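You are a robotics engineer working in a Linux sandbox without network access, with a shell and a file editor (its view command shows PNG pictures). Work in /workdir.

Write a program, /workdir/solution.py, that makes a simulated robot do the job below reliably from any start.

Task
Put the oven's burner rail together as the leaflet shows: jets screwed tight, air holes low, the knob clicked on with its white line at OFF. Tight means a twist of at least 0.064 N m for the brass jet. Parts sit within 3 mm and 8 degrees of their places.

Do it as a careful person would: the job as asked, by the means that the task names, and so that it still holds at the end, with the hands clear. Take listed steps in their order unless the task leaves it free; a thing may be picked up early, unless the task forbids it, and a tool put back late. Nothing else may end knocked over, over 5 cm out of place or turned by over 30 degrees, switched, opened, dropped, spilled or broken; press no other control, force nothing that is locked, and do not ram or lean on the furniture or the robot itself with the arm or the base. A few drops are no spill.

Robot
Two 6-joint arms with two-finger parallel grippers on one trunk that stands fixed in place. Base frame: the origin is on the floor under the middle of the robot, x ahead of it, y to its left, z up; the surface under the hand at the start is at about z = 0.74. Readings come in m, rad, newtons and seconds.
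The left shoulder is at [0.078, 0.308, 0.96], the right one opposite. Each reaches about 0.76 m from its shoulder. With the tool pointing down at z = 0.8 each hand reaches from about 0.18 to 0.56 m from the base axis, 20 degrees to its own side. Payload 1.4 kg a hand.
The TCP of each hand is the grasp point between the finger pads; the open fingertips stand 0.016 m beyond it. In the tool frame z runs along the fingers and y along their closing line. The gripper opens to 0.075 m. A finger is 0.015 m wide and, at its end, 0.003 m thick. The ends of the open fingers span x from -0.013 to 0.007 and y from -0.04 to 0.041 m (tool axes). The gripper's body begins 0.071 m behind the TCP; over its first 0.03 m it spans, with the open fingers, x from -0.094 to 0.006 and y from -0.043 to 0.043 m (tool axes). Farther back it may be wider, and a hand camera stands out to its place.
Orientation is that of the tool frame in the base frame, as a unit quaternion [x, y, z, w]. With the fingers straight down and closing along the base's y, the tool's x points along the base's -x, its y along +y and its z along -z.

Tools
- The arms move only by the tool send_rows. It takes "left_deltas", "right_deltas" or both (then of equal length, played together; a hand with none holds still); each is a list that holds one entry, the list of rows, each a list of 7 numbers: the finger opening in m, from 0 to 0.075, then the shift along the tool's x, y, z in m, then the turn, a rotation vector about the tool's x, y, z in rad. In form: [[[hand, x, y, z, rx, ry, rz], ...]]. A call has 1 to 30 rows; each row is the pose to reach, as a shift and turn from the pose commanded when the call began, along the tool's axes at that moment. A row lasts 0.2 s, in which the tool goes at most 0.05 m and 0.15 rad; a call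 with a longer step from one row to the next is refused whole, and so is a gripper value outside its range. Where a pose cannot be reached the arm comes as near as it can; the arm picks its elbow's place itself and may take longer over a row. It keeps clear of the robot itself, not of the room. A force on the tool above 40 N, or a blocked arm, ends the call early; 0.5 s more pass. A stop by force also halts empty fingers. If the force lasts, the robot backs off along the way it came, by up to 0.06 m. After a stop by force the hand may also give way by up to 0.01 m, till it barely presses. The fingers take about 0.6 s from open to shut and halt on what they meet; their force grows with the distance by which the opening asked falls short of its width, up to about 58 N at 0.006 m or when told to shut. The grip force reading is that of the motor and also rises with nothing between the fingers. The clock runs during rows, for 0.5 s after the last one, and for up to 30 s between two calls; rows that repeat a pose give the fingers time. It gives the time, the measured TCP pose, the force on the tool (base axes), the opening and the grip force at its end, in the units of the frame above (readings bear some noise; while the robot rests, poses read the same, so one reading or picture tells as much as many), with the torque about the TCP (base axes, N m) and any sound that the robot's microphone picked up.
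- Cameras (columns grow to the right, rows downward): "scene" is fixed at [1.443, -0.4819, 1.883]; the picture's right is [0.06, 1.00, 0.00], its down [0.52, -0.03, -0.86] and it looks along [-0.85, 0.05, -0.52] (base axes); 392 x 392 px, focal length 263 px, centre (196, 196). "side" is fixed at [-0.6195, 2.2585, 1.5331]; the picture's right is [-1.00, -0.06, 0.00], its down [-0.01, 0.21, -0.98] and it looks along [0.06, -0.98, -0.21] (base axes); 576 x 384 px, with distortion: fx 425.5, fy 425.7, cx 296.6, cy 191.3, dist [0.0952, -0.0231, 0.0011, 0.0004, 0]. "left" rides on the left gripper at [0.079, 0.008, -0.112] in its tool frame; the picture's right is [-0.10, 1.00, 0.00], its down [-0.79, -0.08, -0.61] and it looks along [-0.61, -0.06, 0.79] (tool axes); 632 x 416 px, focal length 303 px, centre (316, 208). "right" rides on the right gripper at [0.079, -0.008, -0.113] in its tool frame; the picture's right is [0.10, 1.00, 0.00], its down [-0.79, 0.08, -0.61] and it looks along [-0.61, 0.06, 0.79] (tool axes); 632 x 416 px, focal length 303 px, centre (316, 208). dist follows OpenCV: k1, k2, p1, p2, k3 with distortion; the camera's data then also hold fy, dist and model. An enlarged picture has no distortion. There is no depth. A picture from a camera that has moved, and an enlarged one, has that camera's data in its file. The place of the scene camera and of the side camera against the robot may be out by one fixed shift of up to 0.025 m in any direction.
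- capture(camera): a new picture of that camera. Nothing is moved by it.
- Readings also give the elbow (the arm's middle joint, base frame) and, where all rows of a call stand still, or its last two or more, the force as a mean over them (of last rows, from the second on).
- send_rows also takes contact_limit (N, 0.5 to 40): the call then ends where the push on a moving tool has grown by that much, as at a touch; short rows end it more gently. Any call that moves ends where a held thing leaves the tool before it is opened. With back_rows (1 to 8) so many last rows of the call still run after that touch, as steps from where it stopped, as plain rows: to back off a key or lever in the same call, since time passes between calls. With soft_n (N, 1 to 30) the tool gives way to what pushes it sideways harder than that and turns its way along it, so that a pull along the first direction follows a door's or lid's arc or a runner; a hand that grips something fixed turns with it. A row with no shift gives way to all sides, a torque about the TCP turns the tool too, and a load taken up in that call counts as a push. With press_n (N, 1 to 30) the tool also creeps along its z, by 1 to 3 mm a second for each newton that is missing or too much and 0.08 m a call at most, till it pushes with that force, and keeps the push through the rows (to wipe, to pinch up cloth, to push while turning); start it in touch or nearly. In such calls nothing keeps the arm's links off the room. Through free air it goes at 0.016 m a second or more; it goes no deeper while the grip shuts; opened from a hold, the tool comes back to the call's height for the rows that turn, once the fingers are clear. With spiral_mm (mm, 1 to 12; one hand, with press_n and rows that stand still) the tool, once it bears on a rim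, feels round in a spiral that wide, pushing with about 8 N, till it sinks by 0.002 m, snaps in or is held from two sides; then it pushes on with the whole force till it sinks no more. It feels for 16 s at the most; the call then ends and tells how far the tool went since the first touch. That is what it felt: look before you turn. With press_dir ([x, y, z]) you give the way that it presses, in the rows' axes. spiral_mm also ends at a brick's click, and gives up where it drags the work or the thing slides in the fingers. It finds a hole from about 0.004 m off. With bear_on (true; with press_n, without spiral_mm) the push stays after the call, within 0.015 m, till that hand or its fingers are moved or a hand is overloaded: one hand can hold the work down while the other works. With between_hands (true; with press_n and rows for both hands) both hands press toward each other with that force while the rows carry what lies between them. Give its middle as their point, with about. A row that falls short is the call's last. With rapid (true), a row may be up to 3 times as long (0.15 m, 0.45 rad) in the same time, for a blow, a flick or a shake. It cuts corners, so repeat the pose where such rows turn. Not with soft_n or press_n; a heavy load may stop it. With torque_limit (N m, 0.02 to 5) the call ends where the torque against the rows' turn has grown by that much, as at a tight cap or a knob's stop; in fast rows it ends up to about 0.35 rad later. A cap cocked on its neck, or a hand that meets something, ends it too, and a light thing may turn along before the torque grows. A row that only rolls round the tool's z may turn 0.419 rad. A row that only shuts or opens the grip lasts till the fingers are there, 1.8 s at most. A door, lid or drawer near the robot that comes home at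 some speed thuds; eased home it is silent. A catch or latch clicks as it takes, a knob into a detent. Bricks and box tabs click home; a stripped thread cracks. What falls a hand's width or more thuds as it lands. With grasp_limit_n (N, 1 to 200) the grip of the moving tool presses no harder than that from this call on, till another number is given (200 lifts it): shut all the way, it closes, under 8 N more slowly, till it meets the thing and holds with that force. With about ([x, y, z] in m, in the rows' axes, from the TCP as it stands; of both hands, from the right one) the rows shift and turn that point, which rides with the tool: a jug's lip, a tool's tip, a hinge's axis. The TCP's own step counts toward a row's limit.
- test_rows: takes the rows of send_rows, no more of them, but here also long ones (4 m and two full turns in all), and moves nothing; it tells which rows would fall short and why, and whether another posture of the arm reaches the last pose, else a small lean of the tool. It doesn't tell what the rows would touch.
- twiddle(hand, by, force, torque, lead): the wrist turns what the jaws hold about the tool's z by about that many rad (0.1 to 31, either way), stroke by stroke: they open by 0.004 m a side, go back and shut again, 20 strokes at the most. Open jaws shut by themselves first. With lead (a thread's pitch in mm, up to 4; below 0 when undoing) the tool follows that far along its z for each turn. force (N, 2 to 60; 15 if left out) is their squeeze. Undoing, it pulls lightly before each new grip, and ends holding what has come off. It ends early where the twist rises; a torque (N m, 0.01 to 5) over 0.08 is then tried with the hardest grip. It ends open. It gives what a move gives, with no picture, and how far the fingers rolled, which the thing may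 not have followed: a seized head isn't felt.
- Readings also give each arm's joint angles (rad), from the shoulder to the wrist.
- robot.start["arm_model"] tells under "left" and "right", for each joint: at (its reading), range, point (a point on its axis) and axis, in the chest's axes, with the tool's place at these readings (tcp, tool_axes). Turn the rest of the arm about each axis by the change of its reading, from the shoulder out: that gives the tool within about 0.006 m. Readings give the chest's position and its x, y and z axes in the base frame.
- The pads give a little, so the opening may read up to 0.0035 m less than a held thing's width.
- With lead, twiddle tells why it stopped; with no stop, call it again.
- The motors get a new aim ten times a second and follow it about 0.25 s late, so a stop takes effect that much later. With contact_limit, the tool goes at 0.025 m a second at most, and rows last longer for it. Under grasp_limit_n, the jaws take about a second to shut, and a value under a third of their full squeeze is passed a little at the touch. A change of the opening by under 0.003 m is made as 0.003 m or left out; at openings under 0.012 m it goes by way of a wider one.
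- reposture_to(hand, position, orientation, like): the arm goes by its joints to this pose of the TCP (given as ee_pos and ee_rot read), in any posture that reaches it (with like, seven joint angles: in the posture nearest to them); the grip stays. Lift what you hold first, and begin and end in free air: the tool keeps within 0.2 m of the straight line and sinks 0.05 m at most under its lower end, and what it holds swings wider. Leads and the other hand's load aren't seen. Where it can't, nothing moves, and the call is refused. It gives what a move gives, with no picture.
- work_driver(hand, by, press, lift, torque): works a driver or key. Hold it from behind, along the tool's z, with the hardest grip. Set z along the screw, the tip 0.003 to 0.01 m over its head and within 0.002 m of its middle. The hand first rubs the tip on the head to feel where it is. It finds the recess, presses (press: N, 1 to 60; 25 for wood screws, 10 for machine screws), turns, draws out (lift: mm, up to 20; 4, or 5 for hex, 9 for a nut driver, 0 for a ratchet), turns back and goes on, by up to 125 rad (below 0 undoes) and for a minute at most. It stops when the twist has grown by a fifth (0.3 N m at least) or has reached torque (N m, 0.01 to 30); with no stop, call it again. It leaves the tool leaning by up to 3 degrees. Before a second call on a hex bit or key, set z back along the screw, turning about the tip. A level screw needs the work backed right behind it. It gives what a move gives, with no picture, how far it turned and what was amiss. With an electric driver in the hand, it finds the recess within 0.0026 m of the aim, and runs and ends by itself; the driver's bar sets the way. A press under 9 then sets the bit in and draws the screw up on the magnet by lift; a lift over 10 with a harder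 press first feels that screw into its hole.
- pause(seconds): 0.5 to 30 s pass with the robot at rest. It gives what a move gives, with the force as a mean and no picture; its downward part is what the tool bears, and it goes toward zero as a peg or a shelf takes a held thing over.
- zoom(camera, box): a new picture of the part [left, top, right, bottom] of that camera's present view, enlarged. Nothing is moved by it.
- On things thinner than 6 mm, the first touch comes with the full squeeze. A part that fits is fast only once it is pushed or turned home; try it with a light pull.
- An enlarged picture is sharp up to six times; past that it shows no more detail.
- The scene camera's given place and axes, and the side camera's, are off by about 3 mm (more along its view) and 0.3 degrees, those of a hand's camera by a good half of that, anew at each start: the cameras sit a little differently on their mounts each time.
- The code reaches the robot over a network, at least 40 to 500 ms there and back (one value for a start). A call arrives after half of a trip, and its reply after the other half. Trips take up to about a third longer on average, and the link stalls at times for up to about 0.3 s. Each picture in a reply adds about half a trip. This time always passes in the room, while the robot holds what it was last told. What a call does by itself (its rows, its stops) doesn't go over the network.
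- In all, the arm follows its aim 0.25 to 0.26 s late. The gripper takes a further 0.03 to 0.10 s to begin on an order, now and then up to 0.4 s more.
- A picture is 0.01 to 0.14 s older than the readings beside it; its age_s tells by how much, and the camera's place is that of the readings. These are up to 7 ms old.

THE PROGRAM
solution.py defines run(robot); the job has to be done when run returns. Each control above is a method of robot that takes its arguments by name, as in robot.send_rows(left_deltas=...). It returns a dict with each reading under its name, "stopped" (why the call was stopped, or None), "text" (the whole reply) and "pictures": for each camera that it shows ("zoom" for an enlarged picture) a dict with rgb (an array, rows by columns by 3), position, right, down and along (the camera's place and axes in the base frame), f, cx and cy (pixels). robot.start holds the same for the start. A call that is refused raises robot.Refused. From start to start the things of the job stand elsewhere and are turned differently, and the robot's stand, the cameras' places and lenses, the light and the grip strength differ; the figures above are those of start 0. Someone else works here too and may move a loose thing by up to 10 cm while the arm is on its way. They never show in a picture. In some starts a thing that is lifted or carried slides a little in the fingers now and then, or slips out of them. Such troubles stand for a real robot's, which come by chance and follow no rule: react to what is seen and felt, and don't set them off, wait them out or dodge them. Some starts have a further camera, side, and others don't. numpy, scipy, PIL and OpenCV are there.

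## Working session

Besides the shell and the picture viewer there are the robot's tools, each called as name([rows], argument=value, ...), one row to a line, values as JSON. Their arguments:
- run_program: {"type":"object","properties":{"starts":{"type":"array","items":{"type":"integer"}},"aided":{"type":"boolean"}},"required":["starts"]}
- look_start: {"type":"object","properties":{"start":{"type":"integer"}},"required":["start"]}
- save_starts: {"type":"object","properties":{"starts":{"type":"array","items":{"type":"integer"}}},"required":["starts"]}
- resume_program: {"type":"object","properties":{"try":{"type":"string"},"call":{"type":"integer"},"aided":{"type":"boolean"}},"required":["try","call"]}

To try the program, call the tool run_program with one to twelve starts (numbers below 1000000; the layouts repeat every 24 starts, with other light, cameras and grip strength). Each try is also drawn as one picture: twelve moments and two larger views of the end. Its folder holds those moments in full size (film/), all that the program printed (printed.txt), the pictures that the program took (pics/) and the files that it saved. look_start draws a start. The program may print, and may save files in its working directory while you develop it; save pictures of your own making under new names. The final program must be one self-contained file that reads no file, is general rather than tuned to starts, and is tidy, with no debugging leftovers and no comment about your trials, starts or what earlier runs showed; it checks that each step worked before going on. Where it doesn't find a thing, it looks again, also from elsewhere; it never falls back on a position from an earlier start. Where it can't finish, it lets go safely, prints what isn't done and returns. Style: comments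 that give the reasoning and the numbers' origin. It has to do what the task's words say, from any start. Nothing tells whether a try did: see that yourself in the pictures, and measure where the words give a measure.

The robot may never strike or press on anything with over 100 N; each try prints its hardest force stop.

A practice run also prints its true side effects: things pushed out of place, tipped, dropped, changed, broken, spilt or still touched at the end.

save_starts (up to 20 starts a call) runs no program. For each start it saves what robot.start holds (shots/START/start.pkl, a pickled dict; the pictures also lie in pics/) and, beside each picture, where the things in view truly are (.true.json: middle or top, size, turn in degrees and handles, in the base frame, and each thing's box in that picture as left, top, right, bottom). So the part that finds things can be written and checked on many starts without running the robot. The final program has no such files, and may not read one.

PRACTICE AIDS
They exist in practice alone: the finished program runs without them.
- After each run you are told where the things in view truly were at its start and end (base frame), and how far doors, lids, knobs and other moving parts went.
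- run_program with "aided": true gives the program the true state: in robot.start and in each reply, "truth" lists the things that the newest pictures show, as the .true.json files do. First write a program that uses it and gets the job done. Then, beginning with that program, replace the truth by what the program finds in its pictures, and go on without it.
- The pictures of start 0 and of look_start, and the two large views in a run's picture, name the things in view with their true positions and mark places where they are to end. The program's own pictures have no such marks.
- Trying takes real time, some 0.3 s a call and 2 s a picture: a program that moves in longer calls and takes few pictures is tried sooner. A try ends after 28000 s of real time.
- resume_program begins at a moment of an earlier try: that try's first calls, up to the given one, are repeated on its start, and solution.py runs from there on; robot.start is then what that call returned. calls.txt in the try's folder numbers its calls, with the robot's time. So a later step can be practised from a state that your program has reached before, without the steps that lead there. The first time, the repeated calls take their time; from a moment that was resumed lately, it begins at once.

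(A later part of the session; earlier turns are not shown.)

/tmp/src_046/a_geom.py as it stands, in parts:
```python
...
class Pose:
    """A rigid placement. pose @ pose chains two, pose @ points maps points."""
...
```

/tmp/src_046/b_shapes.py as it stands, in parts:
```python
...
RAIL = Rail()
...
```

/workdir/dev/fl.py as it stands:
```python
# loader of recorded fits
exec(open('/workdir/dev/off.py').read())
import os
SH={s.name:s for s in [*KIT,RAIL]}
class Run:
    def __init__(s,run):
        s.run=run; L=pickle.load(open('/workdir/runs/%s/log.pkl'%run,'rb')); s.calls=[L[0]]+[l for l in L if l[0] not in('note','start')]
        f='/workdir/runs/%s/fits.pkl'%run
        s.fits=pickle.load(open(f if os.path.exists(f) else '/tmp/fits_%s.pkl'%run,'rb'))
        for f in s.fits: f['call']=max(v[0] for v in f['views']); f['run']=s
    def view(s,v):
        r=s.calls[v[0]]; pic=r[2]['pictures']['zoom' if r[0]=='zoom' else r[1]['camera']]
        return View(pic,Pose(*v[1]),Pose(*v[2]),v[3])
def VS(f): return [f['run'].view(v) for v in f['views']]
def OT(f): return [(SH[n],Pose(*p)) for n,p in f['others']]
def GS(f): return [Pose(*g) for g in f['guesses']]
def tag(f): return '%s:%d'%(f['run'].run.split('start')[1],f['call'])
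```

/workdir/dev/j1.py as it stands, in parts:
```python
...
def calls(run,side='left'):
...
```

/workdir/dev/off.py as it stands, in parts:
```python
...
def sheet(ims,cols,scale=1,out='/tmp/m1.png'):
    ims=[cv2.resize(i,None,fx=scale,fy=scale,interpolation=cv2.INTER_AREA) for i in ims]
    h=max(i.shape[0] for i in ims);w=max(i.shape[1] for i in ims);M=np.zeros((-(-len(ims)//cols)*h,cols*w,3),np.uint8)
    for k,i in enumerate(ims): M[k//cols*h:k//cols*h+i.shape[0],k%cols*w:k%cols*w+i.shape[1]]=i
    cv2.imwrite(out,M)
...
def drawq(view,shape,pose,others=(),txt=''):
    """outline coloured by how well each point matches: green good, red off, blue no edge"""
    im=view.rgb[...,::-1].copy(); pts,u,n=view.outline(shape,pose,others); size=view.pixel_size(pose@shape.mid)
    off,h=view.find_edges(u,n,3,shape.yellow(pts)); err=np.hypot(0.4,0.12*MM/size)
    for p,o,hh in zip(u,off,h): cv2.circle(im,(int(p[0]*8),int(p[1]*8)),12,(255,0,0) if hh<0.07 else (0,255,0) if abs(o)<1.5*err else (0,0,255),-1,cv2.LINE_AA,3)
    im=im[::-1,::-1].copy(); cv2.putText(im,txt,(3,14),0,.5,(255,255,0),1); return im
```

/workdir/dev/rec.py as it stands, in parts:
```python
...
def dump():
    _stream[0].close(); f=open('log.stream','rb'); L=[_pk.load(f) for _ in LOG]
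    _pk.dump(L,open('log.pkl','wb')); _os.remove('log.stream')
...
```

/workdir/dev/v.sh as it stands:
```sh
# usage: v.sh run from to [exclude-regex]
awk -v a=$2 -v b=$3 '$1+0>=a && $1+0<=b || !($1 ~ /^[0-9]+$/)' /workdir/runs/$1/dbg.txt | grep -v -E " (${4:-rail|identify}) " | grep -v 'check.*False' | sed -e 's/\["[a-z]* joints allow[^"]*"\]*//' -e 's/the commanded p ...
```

run_program(starts=[216,217,218,219,220,221,222,223,225,229,233,234], aided=true)

```text
start 216: the program ran to its end; ended at 1626 s after 689 calls; force stops 0; side effects: none; picture: runs/046_start216/film.png
truly, at the start (base frame, m): burner rail middle [0.495, 0.022, 0.763], turned -95.0 degrees; long mixer tube middle [0.425, 0.328, 0.777], turned -103.0 degrees; large burner head middle [0.506, -0.181, 0.753], turned -34.0 degrees; short mixer tube middle [0.314, 0.103, 0.765], turned 172.0 degrees; small burner head middle [0.32, -0.107, 0.753], turned -139.0 degrees; long mixer tube middle [0.334, 0.275, 0.777], turned 107.0 degrees; large burner head middle [0.424, -0.285, 0.753], turned 118.0 degrees; brass jet middle [0.387, 0.069, 0.749], turned -63.0 degrees; brass jet middle [0.334, 0.005, 0.749], turned 71.0 degrees; brass jet middle [0.369, 0.113, 0.749], turned 5.0 degrees; gas knob middle [0.25, 0.064, 0.753], turned -151.0 degrees; leaflet middle [0.704, 0.081, 0.873], turned -94.0 degrees; grill bar middle [0.365, 0.455, 0.75], turned -90.0 degrees
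truly, at the end (base frame, m): burner rail middle [0.495, 0.022, 0.763], turned -95.0 degrees; long mixer tube middle [0.532, 0.103, 0.815], turned -127.0 degrees; large burner head middle [0.532, 0.104, 0.854], turned -12.0 degrees; short mixer tube middle [0.524, 0.019, 0.803], turned -150.0 degrees; small burner head middle [0.523, 0.019, 0.829], turned 168.0 degrees; long mixer tube middle [0.516, -0.066, 0.815], turned 144.0 degrees; large burner head middle [0.515, -0.066, 0.854], turned 141.0 degrees; gas knob middle [0.455, -0.017, 0.783], turned -95.0 degrees; grill bar middle [0.365, 0.505, 0.75], turned -90.0 degrees; grill bar middle [0.365, 0.555, 0.75], turned -90.0 degrees; grill bar middle [0.365, 0.455, 0.75], turned -90.0 degrees; grease cup middle [0.35, 0.65, 0.758], turned -90.0 degrees; grease gutter middle [0.285, 0.75, 0.748], turned -90.0 degrees; coal grate middle [0.561, 0.455, 0.751], turned -90.0 degrees; table grill middle [0.501, 0.75, 0.792], turned -90.0 degrees
The burner rail is put together.
mem 411 mishaps 0 wall 2379 cpu 241

start 217: the program ran to its end; ended at 1665 s after 706 calls; force stops 0; side effects: none; picture: runs/046_start217/film.png
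truly, at the start (base frame, m): burner rail middle [0.536, 0.1, 0.763], turned -88.0 degrees; long mixer tube middle [0.302, 0.367, 0.777], turned 57.0 degrees; large burner head middle [0.362, -0.05, 0.753], turned 6.0 degrees; short mixer tube middle [0.411, 0.258, 0.765], turned 165.0 degrees; small burner head middle [0.37, 0.039, 0.753], turned -16.0 degrees; long mixer tube middle [0.595, 0.324, 0.777], turned -77.0 degrees; large burner head middle [0.502, -0.123, 0.753], turned 69.0 degrees; brass jet middle [0.391, 0.312, 0.749], turned -109.0 degrees; brass jet middle [0.339, 0.146, 0.749], turned 172.0 degrees; brass jet middle [0.391, 0.174, 0.749], turned -94.0 degrees; gas knob middle [0.391, 0.106, 0.753], turned -103.0 degrees
truly, at the end (base frame, m): burner rail middle [0.536, 0.1, 0.763], turned -88.0 degrees; long mixer tube middle [0.568, 0.016, 0.815], turned 89.0 degrees; large burner head middle [0.564, 0.186, 0.854], turned 82.0 degrees; short mixer tube middle [0.565, 0.101, 0.803], turned 147.0 degrees; small burner head middle [0.564, 0.101, 0.829], turned 30.0 degrees; long mixer tube middle [0.564, 0.186, 0.815], turned -91.0 degrees; large burner head middle [0.567, 0.016, 0.854], turned 85.0 degrees; brass jet middle [0.566, 0.101, 0.789], turned 27.0 degrees; gas knob middle [0.501, 0.056, 0.783], turned -88.0 degrees; grill bar middle [0.415, 0.555, 0.75], turned -90.0 degrees; grill bar middle [0.415, 0.605, 0.75], turned -90.0 degrees; grill bar middle [0.415, 0.655, 0.75], turned -90.0 degrees; grease cup middle [0.4, 0.75, 0.758], turned -90.0 degrees; grease gutter middle [0.335, 0.85, 0.748], turned -90.0 degrees
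The burner rail is put together.
mem 402 mishaps 1 wall 2415 cpu 255

start 218: the program ran to its end; ended at 1517 s after 650 calls; force stops 0; side effects: none; picture: runs/046_start218/film.png
truly, at the start (base frame, m): burner rail middle [0.517, 0.227, 0.763], turned 94.0 degrees; long mixer tube middle [0.299, 0.429, 0.777], turned 148.0 degrees; large burner head middle [0.29, 0.089, 0.753], turned 145.0 degrees; short mixer tube middle [0.28, 0.488, 0.765], turned 53.0 degrees; small burner head middle [0.482, 0.006, 0.753], turned 94.0 degrees; long mixer tube middle [0.396, 0.255, 0.777], turned -140.0 degrees; large burner head middle [0.358, -0.028, 0.753], turned -64.0 degrees; brass jet middle [0.357, 0.393, 0.749], turned 46.0 degrees; brass jet middle [0.292, 0.342, 0.749], turned -95.0 degrees; brass jet middle [0.291, 0.287, 0.749], turned 46.0 degrees; gas knob middle [0.342, 0.173, 0.753], turned -155.0 degrees; grill bar middle [0.365, 0.655, 0.75], turned -90.0 degrees; leaflet middle [0.709, 0.2, 0.873], turned -91.0 degrees; grill bar middle [0.365, 0.705, 0.75], turned -90.0 degrees; coal grate middle [0.561, 0.655, 0.751], turned -90.0 degrees
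truly, at the end (base frame, m): burner rail middle [0.517, 0.227, 0.763], turned 94.0 degrees; long mixer tube middle [0.482, 0.311, 0.815], turned 122.0 degrees; large burner head middle [0.481, 0.311, 0.854], turned -144.0 degrees; short mixer tube middle [0.486, 0.227, 0.803], turned -82.0 degrees; small burner head middle [0.487, 0.227, 0.829], turned 83.0 degrees; long mixer tube middle [0.492, 0.141, 0.815], turned -152.0 degrees; large burner head middle [0.492, 0.142, 0.854], turned 29.0 degrees; gas knob middle [0.55, 0.273, 0.783], turned 94.0 degrees; grill bar middle [0.365, 0.655, 0.75], turned -90.0 degrees; grill bar middle [0.365, 0.705, 0.75], turned -90.0 degrees; grill bar middle [0.365, 0.755, 0.75], turned -90.0 degrees; coal grate middle [0.561, 0.655, 0.751], turned -90.0 degrees; grease cup middle [0.35, 0.85, 0.758], turned -90.0 degrees
The burner rail is put together.
mem 406 mishaps 1 wall 2190 cpu 224

start 219: the program ran to its end; ended at 1868 s after 711 calls; force stops 0; side effects: none; picture: runs/046_start219/film.png
truly, at the start (base frame, m): burner rail middle [0.49, 0.123, 0.763], turned -91.0 degrees; long mixer tube middle [0.375, 0.266, 0.777], turned 24.0 degrees; large burner head middle [0.273, -0.064, 0.753], turned -46.0 degrees; short mixer tube middle [0.289, 0.305, 0.765], turned 70.0 degrees; small burner head middle [0.372, 0.171, 0.753], turned -41.0 degrees; long mixer tube middle [0.493, 0.31, 0.777], turned 11.0 degrees; large burner head middle [0.335, -0.164, 0.753], turned -58.0 degrees; brass jet middle [0.292, 0.223, 0.749], turned -121.0 degrees; brass jet middle [0.309, 0.058, 0.749], turned 127.0 degrees; brass jet middle [0.274, 0.169, 0.749], turned 150.0 degrees; gas knob middle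 [0.381, 0.071, 0.753], turned -152.0 degrees; leaflet middle [0.683, 0.209, 0.873], turned -94.0 degrees
truly, at the end (base frame, m): burner rail middle [0.49, 0.123, 0.763], turned -91.0 degrees; long mixer tube middle [0.518, 0.037, 0.815], turned 42.0 degrees; large burner head middle [0.517, 0.036, 0.854], turned -153.0 degrees; short mixer tube middle [0.519, 0.123, 0.803], turned -65.0 degrees; small burner head middle [0.52, 0.122, 0.829], turned -28.0 degrees; long mixer tube middle [0.522, 0.207, 0.815], turned -4.0 degrees; large burner head middle [0.523, 0.207, 0.854], turned 16.0 degrees; brass jet middle [0.521, 0.207, 0.789], turned -20.0 degrees; gas knob middle [0.453, 0.081, 0.783], turned -91.0 degrees; grill bar middle [0.365, 0.555, 0.75], turned -90.0 degrees; grill bar middle [0.365, 0.605, 0.75], turned -90.0 degrees; grill bar middle [0.365, 0.655, 0.75], turned -90.0 degrees; grease cup middle [0.35, 0.75, 0.758], turned -90.0 degrees; coal grate middle [0.561, 0.555, 0.751], turned -90.0 degrees; grease gutter middle [0.285, 0.85, 0.748], turned -90.0 degrees
The burner rail is put together.
mem 405 mishaps 1 wall 3014 cpu 629

start 220: the program ran to its end; ended at 1690 s after 705 calls; force stops 0; side effects: none; picture: runs/046_start220/film.png
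truly, at the start (base frame, m): burner rail middle [0.553, 0.229, 0.763], turned -92.0 degrees; long mixer tube middle [0.4, 0.33, 0.777], turned -70.0 degrees; large burner head middle [0.46, -0.073, 0.753], turned -77.0 degrees; short mixer tube middle [0.458, 0.404, 0.765], turned -165.0 degrees; small burner head middle [0.361, 0.035, 0.753], turned 176.0 degrees; long mixer tube middle [0.383, 0.444, 0.777], turned -75.0 degrees; large burner head middle [0.596, 0.022, 0.753], turned 64.0 degrees; brass jet middle [0.444, 0.305, 0.749], turned -96.0 degrees; brass jet middle [0.36, 0.237, 0.749], turned -67.0 degrees; brass jet middle [0.453, 0.208, 0.749], turned 3.0 degrees; gas knob middle [0.374, 0.13, 0.753], turned -98.0 degrees
truly, at the end (base frame, m): burner rail middle [0.552, 0.229, 0.763], turned -92.0 degrees; long mixer tube middle [0.584, 0.313, 0.815], turned -75.0 degrees; large burner head middle [0.579, 0.143, 0.854], turned -49.0 degrees; short mixer tube middle [0.582, 0.228, 0.803], turned 176.0 degrees; small burner head middle [0.583, 0.228, 0.829], turned -143.0 degrees; long mixer tube middle [0.58, 0.143, 0.815], turned -121.0 degrees; large burner head middle [0.585, 0.313, 0.854], turned 91.0 degrees; gas knob middle [0.515, 0.188, 0.783], turned -91.0 degrees; grill bar middle [0.415, 0.655, 0.75], turned -90.0 degrees; grill bar middle [0.415, 0.705, 0.75], turned -90.0 degrees; grill bar middle [0.415, 0.755, 0.75], turned -90.0 degrees; grease cup middle [0.4, 0.85, 0.758], turned -90.0 degrees
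The burner rail is put together.
mem 413 mishaps 0 wall 2538 cpu 309

start 221: the program ran to its end; ended at 2360 s after 826 calls; force stops 0; side effects: none; picture: runs/046_start221/film.png
truly, at the start (base frame, m): burner rail middle [0.472, 0.124, 0.763], turned -88.0 degrees; long mixer tube middle [0.285, 0.27, 0.777], turned 107.0 degrees; large burner head middle [0.31, -0.149, 0.753], turned 152.0 degrees; short mixer tube middle [0.353, 0.346, 0.765], turned 169.0 degrees; small burner head middle [0.34, -0.066, 0.753], turned -19.0 degrees; long mixer tube middle [0.486, 0.401, 0.777], turned -58.0 degrees; large burner head middle [0.49, -0.087, 0.753], turned 90.0 degrees; brass jet middle [0.234, 0.171, 0.749], turned -97.0 degrees; brass jet middle [0.3, 0.211, 0.749], turned -157.0 degrees; brass jet middle [0.353, 0.066, 0.749], turned 78.0 degrees; gas knob middle [0.226, -0.093, 0.753], turned -75.0 degrees; leaflet middle [0.666, 0.178, 0.873], turned -91.0 degrees
truly, at the end (base frame, m): burner rail middle [0.472, 0.125, 0.763], turned -88.0 degrees; long mixer tube middle [0.505, 0.041, 0.815], turned -174.0 degrees; large burner head middle [0.505, 0.04, 0.854], turned -118.0 degrees; short mixer tube middle [0.501, 0.125, 0.803], turned 138.0 degrees; small burner head middle [0.502, 0.125, 0.829], turned 42.0 degrees; long mixer tube middle [0.499, 0.21, 0.815], turned -88.0 degrees; large burner head middle [0.499, 0.21, 0.854], turned 77.0 degrees; brass jet middle [0.502, 0.125, 0.789], turned -51.0 degrees; brass jet middle [0.505, 0.04, 0.789], turned 137.0 degrees; brass jet middle [0.499, 0.21, 0.789], turned 90.0 degrees; gas knob middle [0.437, 0.08, 0.783], turned -88.0 degrees; grill bar middle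 [0.315, 0.555, 0.75], turned -90.0 degrees; grill bar middle [0.315, 0.605, 0.75], turned -90.0 degrees; grill bar middle [0.315, 0.655, 0.75], turned -90.0 degrees; grease cup middle [0.3, 0.75, 0.758], turned -90.0 degrees; coal grate middle [0.511, 0.555, 0.751], turned -90.0 degrees
truly, parts that move: mailer tuck flap turns from 90 (shut) to 0 (open) degrees: -0 at the start, -0 to -0 on the way, -0 at the end
The burner rail is put together.
mem 409 mishaps 5 wall 3352 cpu 589

start 222: the program ran to its end; ended at 1798 s after 757 calls; force stops 0; side effects: none; picture: runs/046_start222/film.png
truly, at the start (base frame, m): burner rail middle [0.553, 0.085, 0.763], turned -91.0 degrees; long mixer tube middle [0.524, 0.318, 0.777], turned 119.0 degrees; large burner head middle [0.38, 0.235, 0.753], turned -130.0 degrees; short mixer tube middle [0.395, 0.139, 0.765], turned -15.0 degrees; small burner head middle [0.592, -0.161, 0.753], turned -30.0 degrees; long mixer tube middle [0.409, 0.375, 0.777], turned 156.0 degrees; large burner head middle [0.454, -0.129, 0.753], turned 150.0 degrees; brass jet middle [0.378, 0.04, 0.749], turned -166.0 degrees; brass jet middle [0.433, -0.027, 0.749], turned -152.0 degrees; brass jet middle [0.351, -0.005, 0.749], turned -97.0 degrees; gas knob middle [0.329, -0.149, 0.753], turned 129.0 degrees; grill bar middle [0.415, 0.505, 0.75], turned -90.0 degrees
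truly, at the end (base frame, m): burner rail middle [0.553, 0.085, 0.763], turned -91.0 degrees; long mixer tube middle [0.585, 0.169, 0.815], turned 103.0 degrees; large burner head middle [0.58, -0.002, 0.854], turned -179.0 degrees; short mixer tube middle [0.582, 0.083, 0.803], turned -16.0 degrees; small burner head middle [0.581, 0.083, 0.829], turned -16.0 degrees; long mixer tube middle [0.58, -0.001, 0.815], turned 154.0 degrees; large burner head middle [0.585, 0.169, 0.854], turned 175.0 degrees; brass jet middle [0.58, -0.001, 0.789], turned -125.0 degrees; brass jet middle [0.584, 0.169, 0.789], turned -122.0 degrees; gas knob middle [0.516, 0.043, 0.783], turned -91.0 degrees; grill bar middle [0.415, 0.505, 0.75], turned -90.0 degrees; grill bar middle [0.415, 0.555, 0.75], turned -90.0 degrees; grill bar middle [0.415, 0.605, 0.75], turned -90.0 degrees; coal grate middle [0.611, 0.505, 0.751], turned -90.0 degrees
The burner rail is put together.
mem 409 mishaps 3 wall 2539 cpu 257

start 223: the program ran to its end; ended at 1793 s after 713 calls; force stops 0; side effects: none; picture: runs/046_start223/film.png
truly, at the start (base frame, m): burner rail middle [0.625, 0.267, 0.763], turned -91.0 degrees; long mixer tube middle [0.5, 0.278, 0.777], turned 152.0 degrees; large burner head middle [0.594, -0.018, 0.753], turned 87.0 degrees; short mixer tube middle [0.395, 0.47, 0.765], turned -46.0 degrees; small burner head middle [0.407, -0.011, 0.753], turned 119.0 degrees; long mixer tube middle [0.399, 0.24, 0.777], turned 11.0 degrees; large burner head middle [0.473, 0.097, 0.753], turned 18.0 degrees; brass jet middle [0.49, 0.498, 0.749], turned -119.0 degrees; brass jet middle [0.443, 0.402, 0.749], turned -122.0 degrees; brass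 jet middle [0.503, 0.18, 0.749], turned -59.0 degrees; gas knob middle [0.385, 0.099, 0.753], turned -92.0 degrees
truly, at the end (base frame, m): burner rail middle [0.625, 0.267, 0.763], turned -91.0 degrees; long mixer tube middle [0.655, 0.351, 0.815], turned 151.0 degrees; large burner head middle [0.654, 0.181, 0.854], turned 102.0 degrees; short mixer tube middle [0.654, 0.267, 0.803], turned -60.0 degrees; small burner head middle [0.654, 0.267, 0.829], turned -167.0 degrees; long mixer tube middle [0.654, 0.181, 0.815], turned 58.0 degrees; large burner head middle [0.656, 0.351, 0.854], turned 48.0 degrees; brass jet middle [0.655, 0.267, 0.789], turned 90.0 degrees; gas knob middle [0.589, 0.225, 0.783], turned -90.0 degrees; grill bar middle [0.465, 0.655, 0.75], turned -90.0 degrees; grill bar middle [0.465, 0.705, 0.75], turned -90.0 degrees; grill bar middle [0.465, 0.755, 0.75], turned -90.0 degrees
truly, parts that move: mailer tuck flap turns from 90 (shut) to 0 (open) degrees: -0 at the start, -0 to -0 on the way, -0 at the end
The burner rail is put together.
mem 408 mishaps 0 wall 2490 cpu 275

start 225: the program ran to its end; ended at 2010 s after 781 calls; force stops 0; side effects: none; picture: runs/046_start225/film.png
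truly, at the start (base frame, m): burner rail middle [0.465, 0.111, 0.763], turned -67.0 degrees; long mixer tube middle [0.424, 0.383, 0.777], turned -174.0 degrees; large burner head middle [0.296, -0.139, 0.753], turned 109.0 degrees; short mixer tube middle [0.318, 0.283, 0.765], turned 14.0 degrees; small burner head middle [0.34, -0.237, 0.753], turned 52.0 degrees; long mixer tube middle [0.543, 0.336, 0.777], turned -19.0 degrees; large burner head middle [0.433, -0.23, 0.753], turned -16.0 degrees; brass jet middle [0.297, 0.21, 0.749], turned 66.0 degrees; brass jet middle [0.297, -0.018, 0.749], turned -121.0 degrees; brass jet middle [0.314, 0.121, 0.749], turned 124.0 degrees; gas knob middle [0.367, -0.091, 0.753], turned 6.0 degrees; leaflet middle [0.717, -0.01, 0.873], turned -91.0 degrees
truly, at the end (base frame, m): burner rail middle [0.465, 0.111, 0.763], turned -67.0 degrees; long mixer tube middle [0.46, 0.201, 0.815], turned 163.0 degrees; large burner head middle [0.459, 0.201, 0.854], turned -109.0 degrees; short mixer tube middle [0.493, 0.122, 0.803], turned -102.0 degrees; small burner head middle [0.492, 0.121, 0.829], turned 16.0 degrees; long mixer tube middle [0.527, 0.044, 0.815], turned -40.0 degrees; large burner head middle [0.526, 0.043, 0.854], turned -9.0 degrees; gas knob middle [0.449, 0.058, 0.783], turned -67.0 degrees; grill bar middle [0.365, 0.505, 0.75], turned -90.0 degrees; grill bar middle [0.365, 0.555, 0.75], turned -90.0 degrees; grill bar middle [0.365, 0.605, 0.75], turned -90.0 degrees; grease cup middle [0.35, 0.7, 0.758], turned -90.0 degrees; grease gutter middle [0.285, 0.8, 0.748], turned -90.0 degrees; coal grate middle [0.561, 0.505, 0.751], turned -90.0 degrees; table grill middle [0.501, 0.8, 0.792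], turned -90.0 degrees
The burner rail is put together.
mem 412 mishaps 0 wall 3107 cpu 548

start 229: the program ran to its end; ended at 712 s after 336 calls; force stops 0; side effects: none; picture: runs/046_start229/film.png
truly, at the start (base frame, m): burner rail middle [0.561, 0.132, 0.763], turned -85.0 degrees; long mixer tube middle [0.514, 0.392, 0.777], turned -172.0 degrees; large burner head middle [0.498, -0.112, 0.753], turned 1.0 degrees; short mixer tube middle [0.36, 0.267, 0.765], turned 45.0 degrees; small burner head middle [0.386, 0.078, 0.753], turned -116.0 degrees; long mixer tube middle [0.375, 0.458, 0.777], turned -14.0 degrees; large burner head middle [0.414, -0.053, 0.753], turned -10.0 degrees; brass jet middle [0.406, 0.328, 0.749], turned -1.0 degrees; brass jet middle [0.325, 0.209, 0.749], turned 58.0 degrees; brass jet middle [0.42, 0.238, 0.749], turned -169.0 degrees; gas knob middle [0.353, 0.141, 0.753], turned -176.0 degrees
truly, at the end (base frame, m): burner rail middle [0.561, 0.132, 0.763], turned -85.0 degrees; long mixer tube middle [0.514, 0.392, 0.777], turned -172.0 degrees; large burner head middle [0.498, -0.112, 0.753], turned 1.0 degrees; short mixer tube middle [0.36, 0.267, 0.765], turned 45.0 degrees; long mixer tube middle [0.375, 0.458, 0.777], turned -14.0 degrees; large burner head middle [0.414, -0.053, 0.753], turned -10.0 degrees; brass jet middle [0.583, 0.219, 0.793], turned 64.0 degrees; grill bar middle [0.415, 0.605, 0.75], turned -90.0 degrees; grill bar middle [0.415, 0.655, 0.75], turned -90.0 degrees; grill bar middle [0.415, 0.705, 0.75], turned -90.0 degrees; grease cup middle [0.4, 0.8, 0.758], turned -90.0 degrees
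Stopped: the first jet doesn't show from where it is to be turned. Not done: first jet, middle jet, last jet, first mixer tube, middle mixer tube, last mixer tube, first burner head, middle burner head, last burner head, knob.
mem 416 mishaps 26 wall 1121 cpu 184

start 233: the program ran to its end; ended at 1897 s after 784 calls; force stops 0; side effects: none; picture: runs/046_start233/film.png
truly, at the start (base frame, m): burner rail middle [0.609, 0.179, 0.763], turned -98.0 degrees; long mixer tube middle [0.683, 0.426, 0.777], turned 93.0 degrees; large burner head middle [0.453, -0.046, 0.753], turned -54.0 degrees; short mixer tube middle [0.558, 0.396, 0.765], turned -96.0 degrees; small burner head middle [0.377, 0.09, 0.753], turned 155.0 degrees; long mixer tube middle [0.443, 0.506, 0.777], turned 94.0 degrees; large burner head middle [0.598, -0.075, 0.753], turned 38.0 degrees; brass jet middle [0.415, 0.216, 0.749], turned -130.0 degrees; brass jet middle [0.472, 0.229, 0.749], turned 9.0 degrees; brass jet middle [0.489, 0.024, 0.751], turned -120.0 degrees; gas knob middle [0.49, 0.142, 0.753], turned 174.0 degrees
truly, at the end (base frame, m): burner rail middle [0.609, 0.179, 0.763], turned -98.0 degrees; long mixer tube middle [0.626, 0.091, 0.815], turned 53.0 degrees; large burner head middle [0.649, 0.258, 0.854], turned 96.0 degrees; short mixer tube middle [0.638, 0.175, 0.803], turned -116.0 degrees; small burner head middle [0.637, 0.174, 0.829], turned -107.0 degrees; long mixer tube middle [0.65, 0.259, 0.815], turned 57.0 degrees; large burner head middle [0.626, 0.091, 0.854], turned 46.0 degrees; gas knob middle [0.567, 0.141, 0.783], turned -97.0 degrees; grill bar middle [0.465, 0.605, 0.75], turned -90.0 degrees; grill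 bar middle [0.465, 0.655, 0.75], turned -90.0 degrees; grill bar middle [0.465, 0.705, 0.75], turned -90.0 degrees; grease cup middle [0.45, 0.8, 0.758], turned -90.0 degrees
The burner rail is put together.
mem 410 mishaps 1 wall 2617 cpu 280

start 234: the program ran to its end; ended at 2198 s after 812 calls; force stops 0; side effects: none; picture: runs/046_start234/film.png
truly, at the start (base frame, m): burner rail middle [0.501, 0.023, 0.763], turned -96.0 degrees; long mixer tube middle [0.367, 0.266, 0.777], turned 160.0 degrees; large burner head middle [0.369, 0.088, 0.753], turned 104.0 degrees; short mixer tube middle [0.333, 0.158, 0.765], turned -8.0 degrees; small burner head middle [0.378, -0.299, 0.753], turned 170.0 degrees; long mixer tube middle [0.355, 0.337, 0.777], turned 144.0 degrees; large burner head middle [0.302, -0.2, 0.753], turned -172.0 degrees; brass jet middle [0.29, 0.17, 0.749], turned -40.0 degrees; brass jet middle [0.276, 0.047, 0.749], turned -39.0 degrees; brass jet middle [0.383, -0.034, 0.749], turned -59.0 degrees; gas knob middle [0.308, -0.024, 0.753], turned 66.0 degrees; grill bar middle [0.365, 0.455, 0.75], turned -90.0 degrees; leaflet middle [0.708, 0.075, 0.873], turned -91.0 degrees; grill bar middle [0.365, 0.505, 0.75], turned -90.0 degrees
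truly, at the end (base frame, m): burner rail middle [0.501, 0.023, 0.763], turned -96.0 degrees; long mixer tube middle [0.54, 0.104, 0.815], turned 138.0 degrees; large burner head middle [0.541, 0.105, 0.854], turned 82.0 degrees; short mixer tube middle [0.531, 0.019, 0.803], turned 29.0 degrees; small burner head middle [0.531, 0.019, 0.829], turned 149.0 degrees; long mixer tube middle [0.522, -0.066, 0.815], turned 167.0 degrees; large burner head middle [0.522, -0.066, 0.854], turned 92.0 degrees; gas knob middle [0.461, -0.015, 0.783], turned -96.0 degrees; grill bar middle [0.365, 0.505, 0.75], turned -90.0 degrees; grill bar middle [0.365, 0.455, 0.75], turned -90.0 degrees; grill bar middle [0.365, 0.555, 0.75], turned -90.0 degrees; grease cup middle [0.35, 0.65, 0.758], turned -90.0 degrees; grease gutter middle [0.285, 0.75, 0.748], turned -90.0 degrees; coal grate middle [0.561, 0.455, 0.751], turned -90.0 degrees; table grill middle [0.501, 0.75, 0.792], turned -90.0 degrees
The burner rail is put together.
mem 406 mishaps 4 wall 2983 cpu 347
```

```bash
cd /workdir; for s in 217 218 219 221 222 233 234; do echo "== $s"; grep mishap runs/046_start$s/dbg.txt | cut -c1-130; done; W=170 sh dev/v.sh 046_start229 88 135 'identify|vote' | head -50
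```

```text
== 217
512 1285s mishap stopped in row 3 (left hand): the held thing left the tool; the commanded pose is now the measured one
== 218
484 1167s mishap the fingers didn't close on the large burner head as planned
== 219
327 958s mishap stopped in row 3 (left hand): the held thing left the tool; the commanded pose is now the measured one
== 221
257 735s mishap the middle jet didn't go on
367 1109s mishap the arm fell short
373 1147s mishap the arm fell short
376 1182s mishap the arm fell short
379 1216s mishap the arm fell short
== 222
152 342s mishap stopped in row 4 (left hand): the held thing left the tool; the commanded pose is now the measured one
200 475s mishap stopped in row 3 (left hand): the held thing left the tool; the commanded pose is now the measured one
338 848s mishap stopped in row 5 (right hand): the held thing left the tool; the commanded pose is now the measured one
== 233
607 1514s mishap the first burner head has slipped in the fingers
== 234
134 334s mishap the first jet doesn't show from where it is to be turned
151 374s mishap the first jet doesn't show from where it is to be turned
160 393s mishap the first jet doesn't show from where it is to be turned
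482 1409s mishap the way is out of reach
88 194s hold 0.78 change [-0.2,-0.0,-0.2] [0.1,-0.9,-0.0] at [3.5,0.7,19.4]
88 194s rail 0.85 n321
88 194s seated first jet [-0.1,0.1,0.6]
93 200s rail 0.85 n317
93 200s standing first jet 0.76 [-0.2,0.0,0.2] [-0.4,-0.5,-0.0] true[583.0,219.0,793.0] y64 t0
93 200s strokes left [582.2,210.0,802.7] az60 t20 .. [583.0,214.9,802.7] az-80 t20
97 208s rail 0.64 n288
97 208s standing first jet 0.00 [-12.6,5.8,-10.6] [0.0,0.0,0.0] true[583.0,219.0,793.0] y64 t0
101 217s rail 0.91 n226
101 217s standing first jet 0.56 [-0.4,-0.0,-1.8] [-0.7,-0.1,0.0] true[583.0,219.0,793.0] y64 t0
101 217s mishap the first jet doesn't show from where it is to be turned
102 223s strokes left [583.2,211.4,802.7] az61 t20 .. [584.0,216.3,802.7] az-79 t20
106 229s rail 0.62 n295
106 229s standing first jet 0.00 [-12.7,5.6,-10.9] [0.0,0.0,0.0] true[583.0,219.0,793.0] y64 t0
110 239s rail 0.90 n226
110 239s standing first jet 0.77 [-0.2,-0.0,0.2] [-0.5,-0.5,-0.0] true[583.0,219.0,793.0] y64 t0
110 239s mishap the first jet doesn't show from where it is to be turned
111 245s strokes left [582.7,208.8,801.7] az68 t35 .. [584.4,219.0,801.7] az-86 t35
115 251s rail 0.62 n567
115 251s standing first jet 0.82 [-0.8,-3.7,-3.6] [-1.0,1.1,-0.0] true[583.0,219.0,793.0] y64 t0
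119 259s rail 0.89 n324
119 259s standing first jet 0.75 [-0.4,0.0,0.4] [-0.3,-0.6,-0.0] true[583.0,219.0,793.0] y64 t0
119 259s mishap the first jet doesn't show from where it is to be turned
120 263s strokes left [581.7,208.7,801.7] az68 t35 .. [583.4,218.9,801.7] az-86 t35
124 269s rail 0.63 n570
124 269s standing first jet 0.80 [-0.8,-3.9,-3.9] [-1.0,1.2,-0.0] true[583.0,219.0,793.0] y64 t0
128 278s rail 0.88 n323
128 278s standing first jet 0.76 [-0.4,0.0,0.4] [-0.3,-0.6,0.0] true[583.0,219.0,793.0] y64 t0
128 278s mishap the first jet doesn't show from where it is to be turned
129 281s strokes left [581.5,208.6,801.7] az68 t35 .. [583.2,218.9,801.7] az-86 t35
133 287s rail 0.64 n575
133 287s standing first jet 0.80 [-0.8,-4.1,-4.0] [-0.9,1.3,-0.0] true[583.0,219.0,793.0] y64 t0
```

```bash
cd /workdir; export OMP_NUM_THREADS=1; cat dev/t42.py; python3 dev/t42.py 2 0.95 046_start229:96,97,114,115 046_start234:129,130; W=170 sh dev/v.sh 046_start234 120 175 'identify|vote' | head -40
```

```text
exec(open('/workdir/dev/fl.py').read())
ims=[]
for a in sys.argv[3:]:
    run,cs=a.split(':'); R=Run(run)
    for c in map(int,cs.split(',')):
        fs=[f for f in R.fits if f['call']==c and f['by'] not in('trace',)]
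        f=max(fs,key=lambda f:f['match']*(f['count']>25)); v=VS(f)[0]
        ims.append(drawq(v,SH[f['shape']],Pose(*f['pose']),OT(f),'%s %s %.2f'%(tag(f),f['shape'][:5],f['match'])))
sheet(ims,int(sys.argv[1]),float(sys.argv[2]))
122 305s rail 0.90 n381
122 305s standing first jet 0.73 [0.1,0.5,1.3] [-0.4,-0.3,0.0] true[540.0,104.0,793.0] y-51 t0
126 313s rail 0.81 n341
126 313s standing first jet 0.70 [-0.5,0.2,0.6] [-0.5,-0.6,0.0] true[540.0,104.0,793.0] y-51 t0
130 322s rail 0.57 n532
130 322s standing first jet 0.76 [-2.3,-2.7,2.0] [1.6,-3.8,0.0] true[540.0,104.0,793.0] y-51 t0
134 334s rail 0.85 n319
134 334s standing first jet 0.70 [-0.4,0.1,0.4] [-0.3,-0.4,0.0] true[540.0,104.0,793.0] y-51 t0
134 334s mishap the first jet doesn't show from where it is to be turned
135 338s strokes left [543.9,100.3,802.7] az55 t20 .. [545.8,105.0,802.7] az-99 t20
139 344s rail 0.91 n473
139 344s standing first jet 0.74 [-0.1,0.1,0.5] [-0.5,-0.2,-0.0] true[540.0,104.0,793.0] y-51 t0
143 352s rail 0.81 n327
143 352s standing first jet 0.69 [-0.4,0.2,0.8] [-0.4,-0.5,-0.0] true[540.0,104.0,793.0] y-51 t0
147 361s rail 0.68 n555
147 361s standing first jet 0.76 [-2.3,-2.9,2.1] [1.7,-3.6,0.0] true[540.0,104.0,793.0] y-51 t0
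151 374s rail 0.85 n325
151 374s standing first jet 0.70 [-0.2,0.0,0.1] [-0.4,-0.4,-0.0] true[540.0,104.0,793.0] y-51 t0
151 374s mishap the first jet doesn't show from where it is to be turned
152 378s strokes left [540.9,96.2,801.7] az55 t35 .. [544.9,105.8,801.7] az-99 t35
156 384s rail 0.79 n470
156 384s standing first jet 0.80 [1.0,3.3,3.2] [-0.9,-0.9,0.0] true[540.0,104.0,793.0] y-51 t0
160 393s rail 0.85 n318
160 393s standing first jet 0.69 [-0.2,0.1,0.2] [-0.5,-0.4,-0.0] true[540.0,104.0,793.0] y-51 t0
160 393s mishap the first jet doesn't show from where it is to be turned
161 397s strokes left [541.1,95.3,801.7] az55 t35 .. [545.0,104.9,801.7] az-99 t35
165 404s rail 0.88 n483
165 404s standing first jet 0.79 [0.1,0.6,1.1] [-0.7,-0.3,-0.0] true[540.0,104.0,793.0] y-51 t0
169 412s rail 0.83 n310
169 412s standing first jet 0.78 [-0.1,0.1,0.5] [-0.3,-0.6,0.0] true[540.0,104.0,793.0] y-51 t0
173 422s rail 0.81 n421
173 422s standing first jet 0.76 [-0.4,-0.2,0.4] [0.7,-0.5,0.0] true[540.0,104.0,793.0] y-51 t0
173 422s errors [[-0.2,-0.8,-0.6],[-0.8,-0.9,-0.1],[-2.4,-2.5,0.9]]
175 432s settle [0.8,-0.1,2.6] w-0.29 op36Traceback (most recent call last):
  File "/workdir/dev/t42.py", line 7, in <module>
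    f=max(fs,key=lambda f:f['match']*(f['count']>25)); v=VS(f)[0]
ValueError: max() iterable argument is empty
```

View /tmp/m1.png

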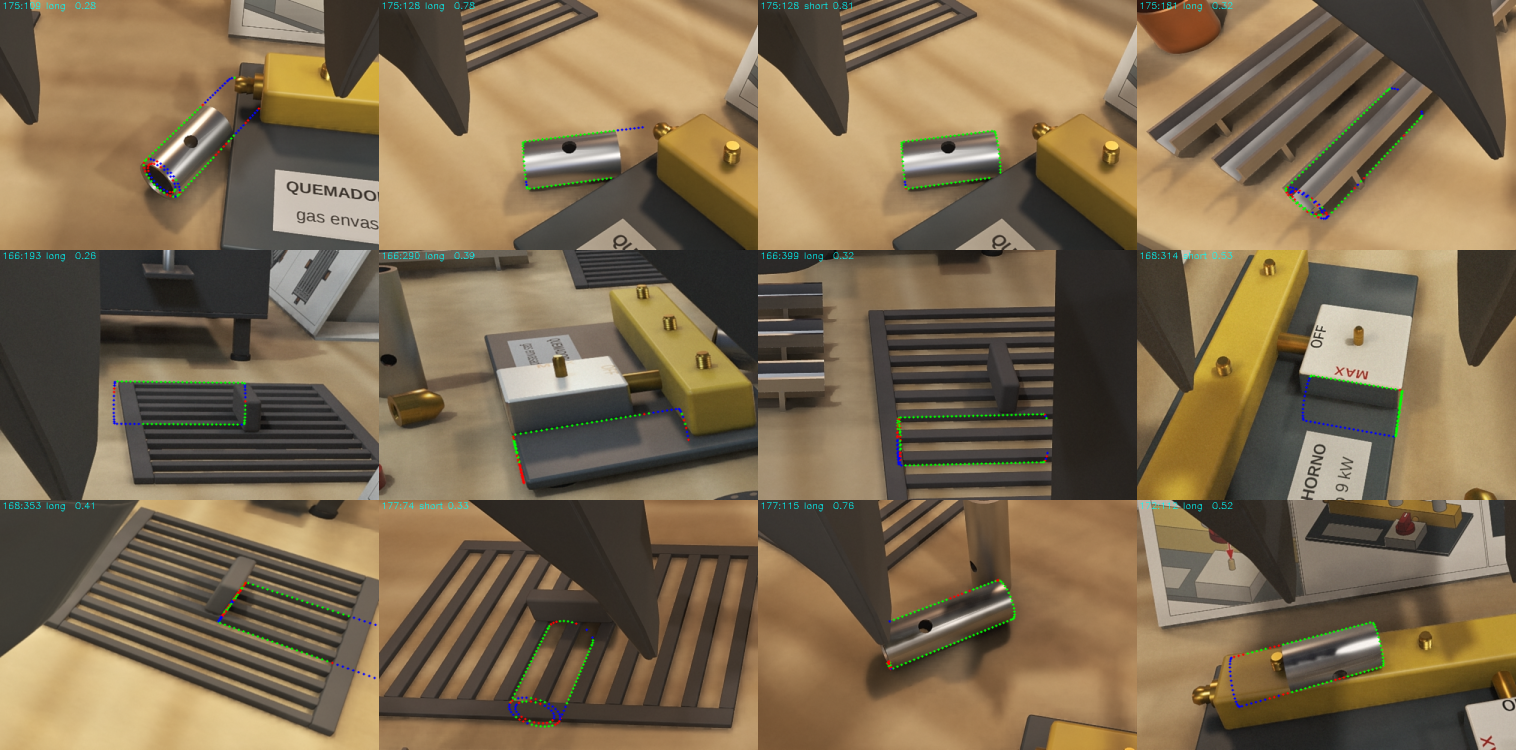

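```bash
cd /workdir; export OMP_NUM_THREADS=1; cat dev/fl.py; cat > dev/t43.py <<'E'
"""overlay of the last rail fit at these calls, both views"""
exec(open('/workdir/dev/fl.py').read())
ims=[]
for a in sys.argv[3:]:
    run,cs=a.split(':'); R=Run(run)
    for c in map(int,cs.split(',')):
        fs=[f for f in R.fits if c in [v[0] for v in f['views']] and f['shape']=='burner rail']
        print(run,c,[(f['by'][:7],round(f['match'],2),np.round(f['pose'][0]*1e3,1).tolist()) for f in fs])
        f=fs[-1]
        for v in VS(f): ims.append(drawq(v,RAIL,Pose(*f['pose']),OT(f),'%s %.2f'%(tag(f),f['match'])))
sheet(ims,int(sys.argv[1]),float(sys.argv[2]))
E
python3 dev/t43.py 2 1 046_start229:97,115 046_start234:130
```

```text
# loader of recorded fits
exec(open('/workdir/dev/off.py').read())
import os
SH={s.name:s for s in [*KIT,RAIL]}
class Run:
    def __init__(s,run):
        s.run=run; L=pickle.load(open('/workdir/runs/%s/log.pkl'%run,'rb')); s.calls=[L[0]]+[l for l in L if l[0] not in('note','start')]
        f='/workdir/runs/%s/fits.pkl'%run
        s.fits=pickle.load(open(f if os.path.exists(f) else '/tmp/fits_%s.pkl'%run,'rb'))
        for f in s.fits: f['call']=max(v[0] for v in f['views']); f['run']=s
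    def view(s,v):
        r=s.calls[v[0]]; pic=r[2]['pictures']['zoom' if r[0]=='zoom' else r[1]['camera']]
        return View(pic,Pose(*v[1]),Pose(*v[2]),v[3])
def VS(f): return [f['run'].view(v) for v in f['views']]
def OT(f): return [(SH[n],Pose(*p)) for n,p in f['others']]
def GS(f): return [Pose(*g) for g in f['guesses']]
def tag(f): return '%s:%d'%(f['run'].run.split('start')[1],f['call'])
046_start229 97 [('best_of', np.float64(0.45), [561.5, 121.5, 736.8]), ('best_of', np.float64(0.46), [561.5, 121.5, 736.8]), ('best_of', np.float64(0.46), [561.5, 121.5, 736.8]), ('place_r', np.float64(0.46), [561.5, 121.5, 736.8]), ('place_r', np.float64(0.46), [561.5, 121.5, 736.7]), ('sight_r', np.float64(0.69), [555.4, 168.8, 738.7])]
046_start229 115 [('best_of', np.float64(0.58), [561.6, 132.0, 744.9]), ('best_of', np.float64(0.62), [561.9, 127.4, 744.7]), ('best_of', np.float64(0.62), [561.9, 127.4, 744.7]), ('place_r', np.float64(0.62), [561.9, 127.4, 744.7]), ('place_r', np.float64(0.62), [561.9, 127.4, 744.7]), ('sight_r', np.float64(0.62), [561.9, 127.3, 744.6])]
046_start234 130 [('best_of', np.float64(0.57), [500.6, 22.9, 741.3]), ('best_of', np.float64(0.53), [500.5, 22.9, 741.4]), ('best_of', np.float64(0.53), [500.5, 22.9, 741.4]), ('place_r', np.float64(0.54), [500.6, 22.9, 741.3]), ('place_r', np.float64(0.54), [500.6, 22.9, 741.3]), ('sight_r', np.float64(0.7), [499.9, 23.3, 742.7])]
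```

View /tmp/m1.png

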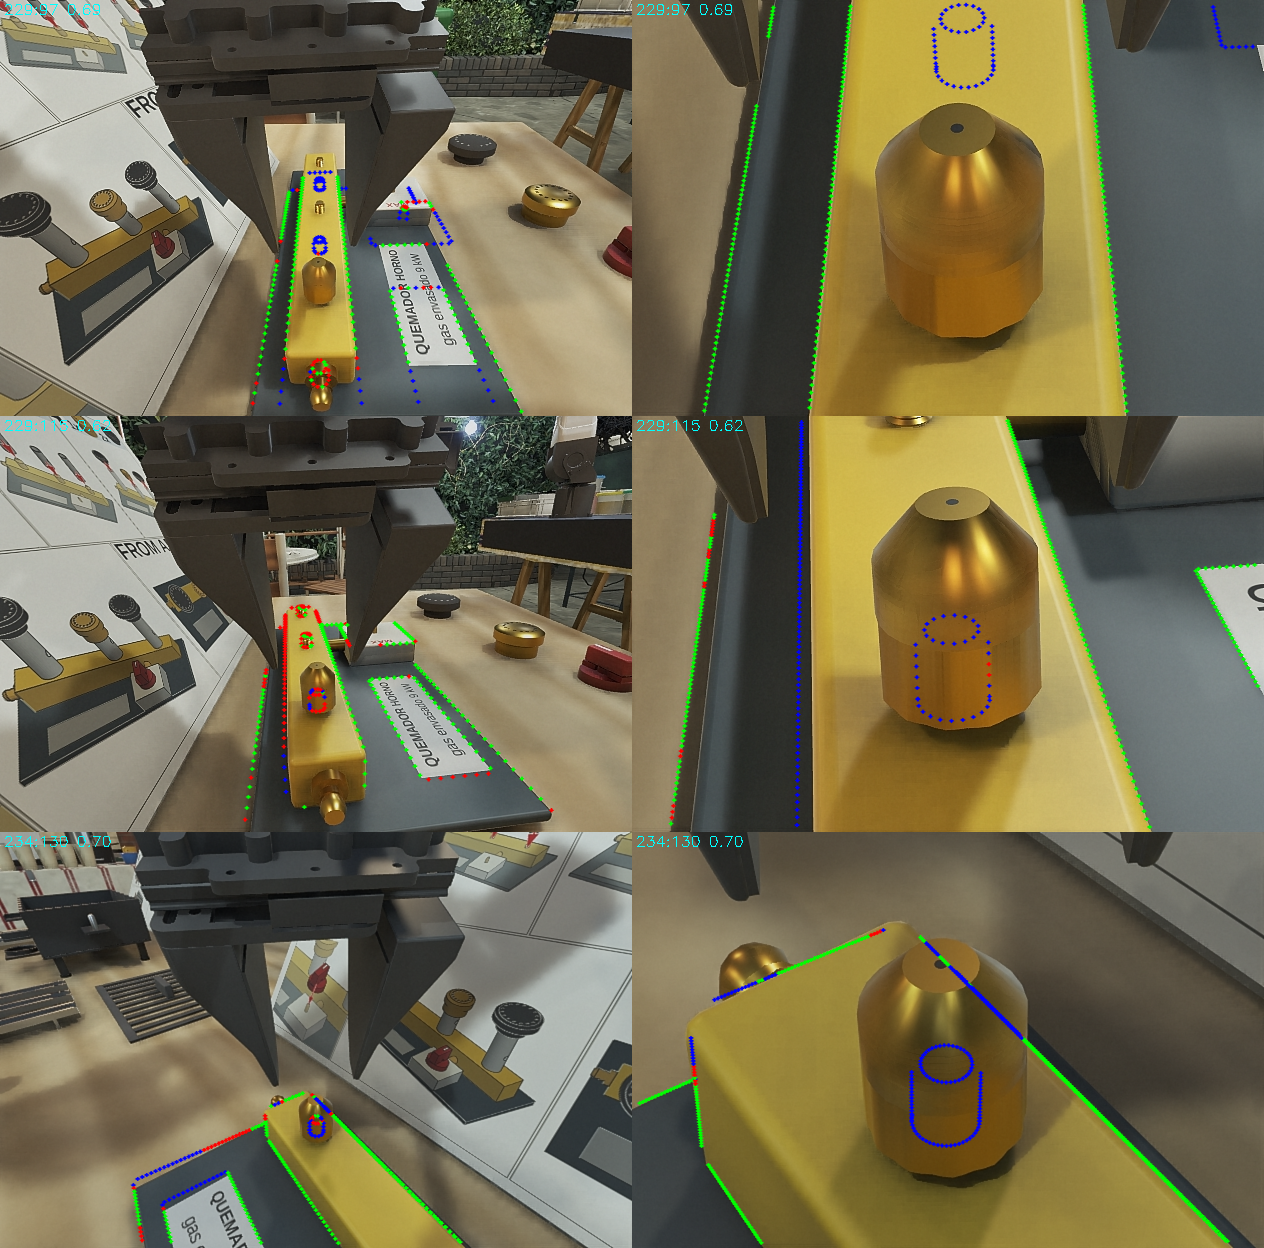

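```bash
cd /workdir; export OMP_NUM_THREADS=1; cat > dev/t44.py <<'E'
"""collects the rail sightings of runs into /tmp/rails.pkl (those that matched poorly, and a sample of the rest)"""
exec(open('/workdir/dev/fl.py').read())
import re
out=[]; hist=collections.Counter(); rng=np.random.default_rng(0)
for run in sys.argv[1:]:
    R=Run(run); dbg=[l.split() for l in open(f'/workdir/runs/{run}/dbg.txt')]
    on={}
    for l in dbg:
        if len(l)>4 and l[2]=='standing':
            name=re.match(r'[a-z ]+',' '.join(l[3:])).group().strip(); on.setdefault(name,int(l[0]))
    first={}
    for f in R.fits:
        if f['shape']=='burner rail' and f['kind']=='fit' and f['by'] in('best_of','place_rail'): first.setdefault(f['call'],[]).append(f)
    for c,fs in first.items():
        m=max(f['match'] for f in fs); f=fs[0]; hist[int(m*20)/20]+=1
        if m<0.78 or rng.random()<0.03:
            views=[(R.calls[v[0]][2]['pictures']['zoom' if R.calls[v[0]][0]=='zoom' else R.calls[v[0]][1]['camera']],)+v[1:] for v in f['views']]
            out.append(dict(tag='%s:%d'%(run[-3:],c),views=views,guess=f['guesses'][0],spread=f['spread'],others=f['others'],match=m,pose=max(fs,key=lambda f:f['match'])['pose'],on=[n for n in on if on[n]<=c]))
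print(sorted(hist.items()),len(out)); pickle.dump(out,open('/tmp/rails.pkl','wb'))
E
python3 dev/t44.py $(ls runs | grep -E '^04[56]_')
```

```text
[(0.0, 9), (0.35, 2), (0.4, 6), (0.45, 4), (0.5, 8), (0.55, 13), (0.6, 42), (0.65, 41), (0.7, 119), (0.75, 247), (0.8, 428), (0.85, 475), (0.9, 216), (0.95, 5)] 413
```

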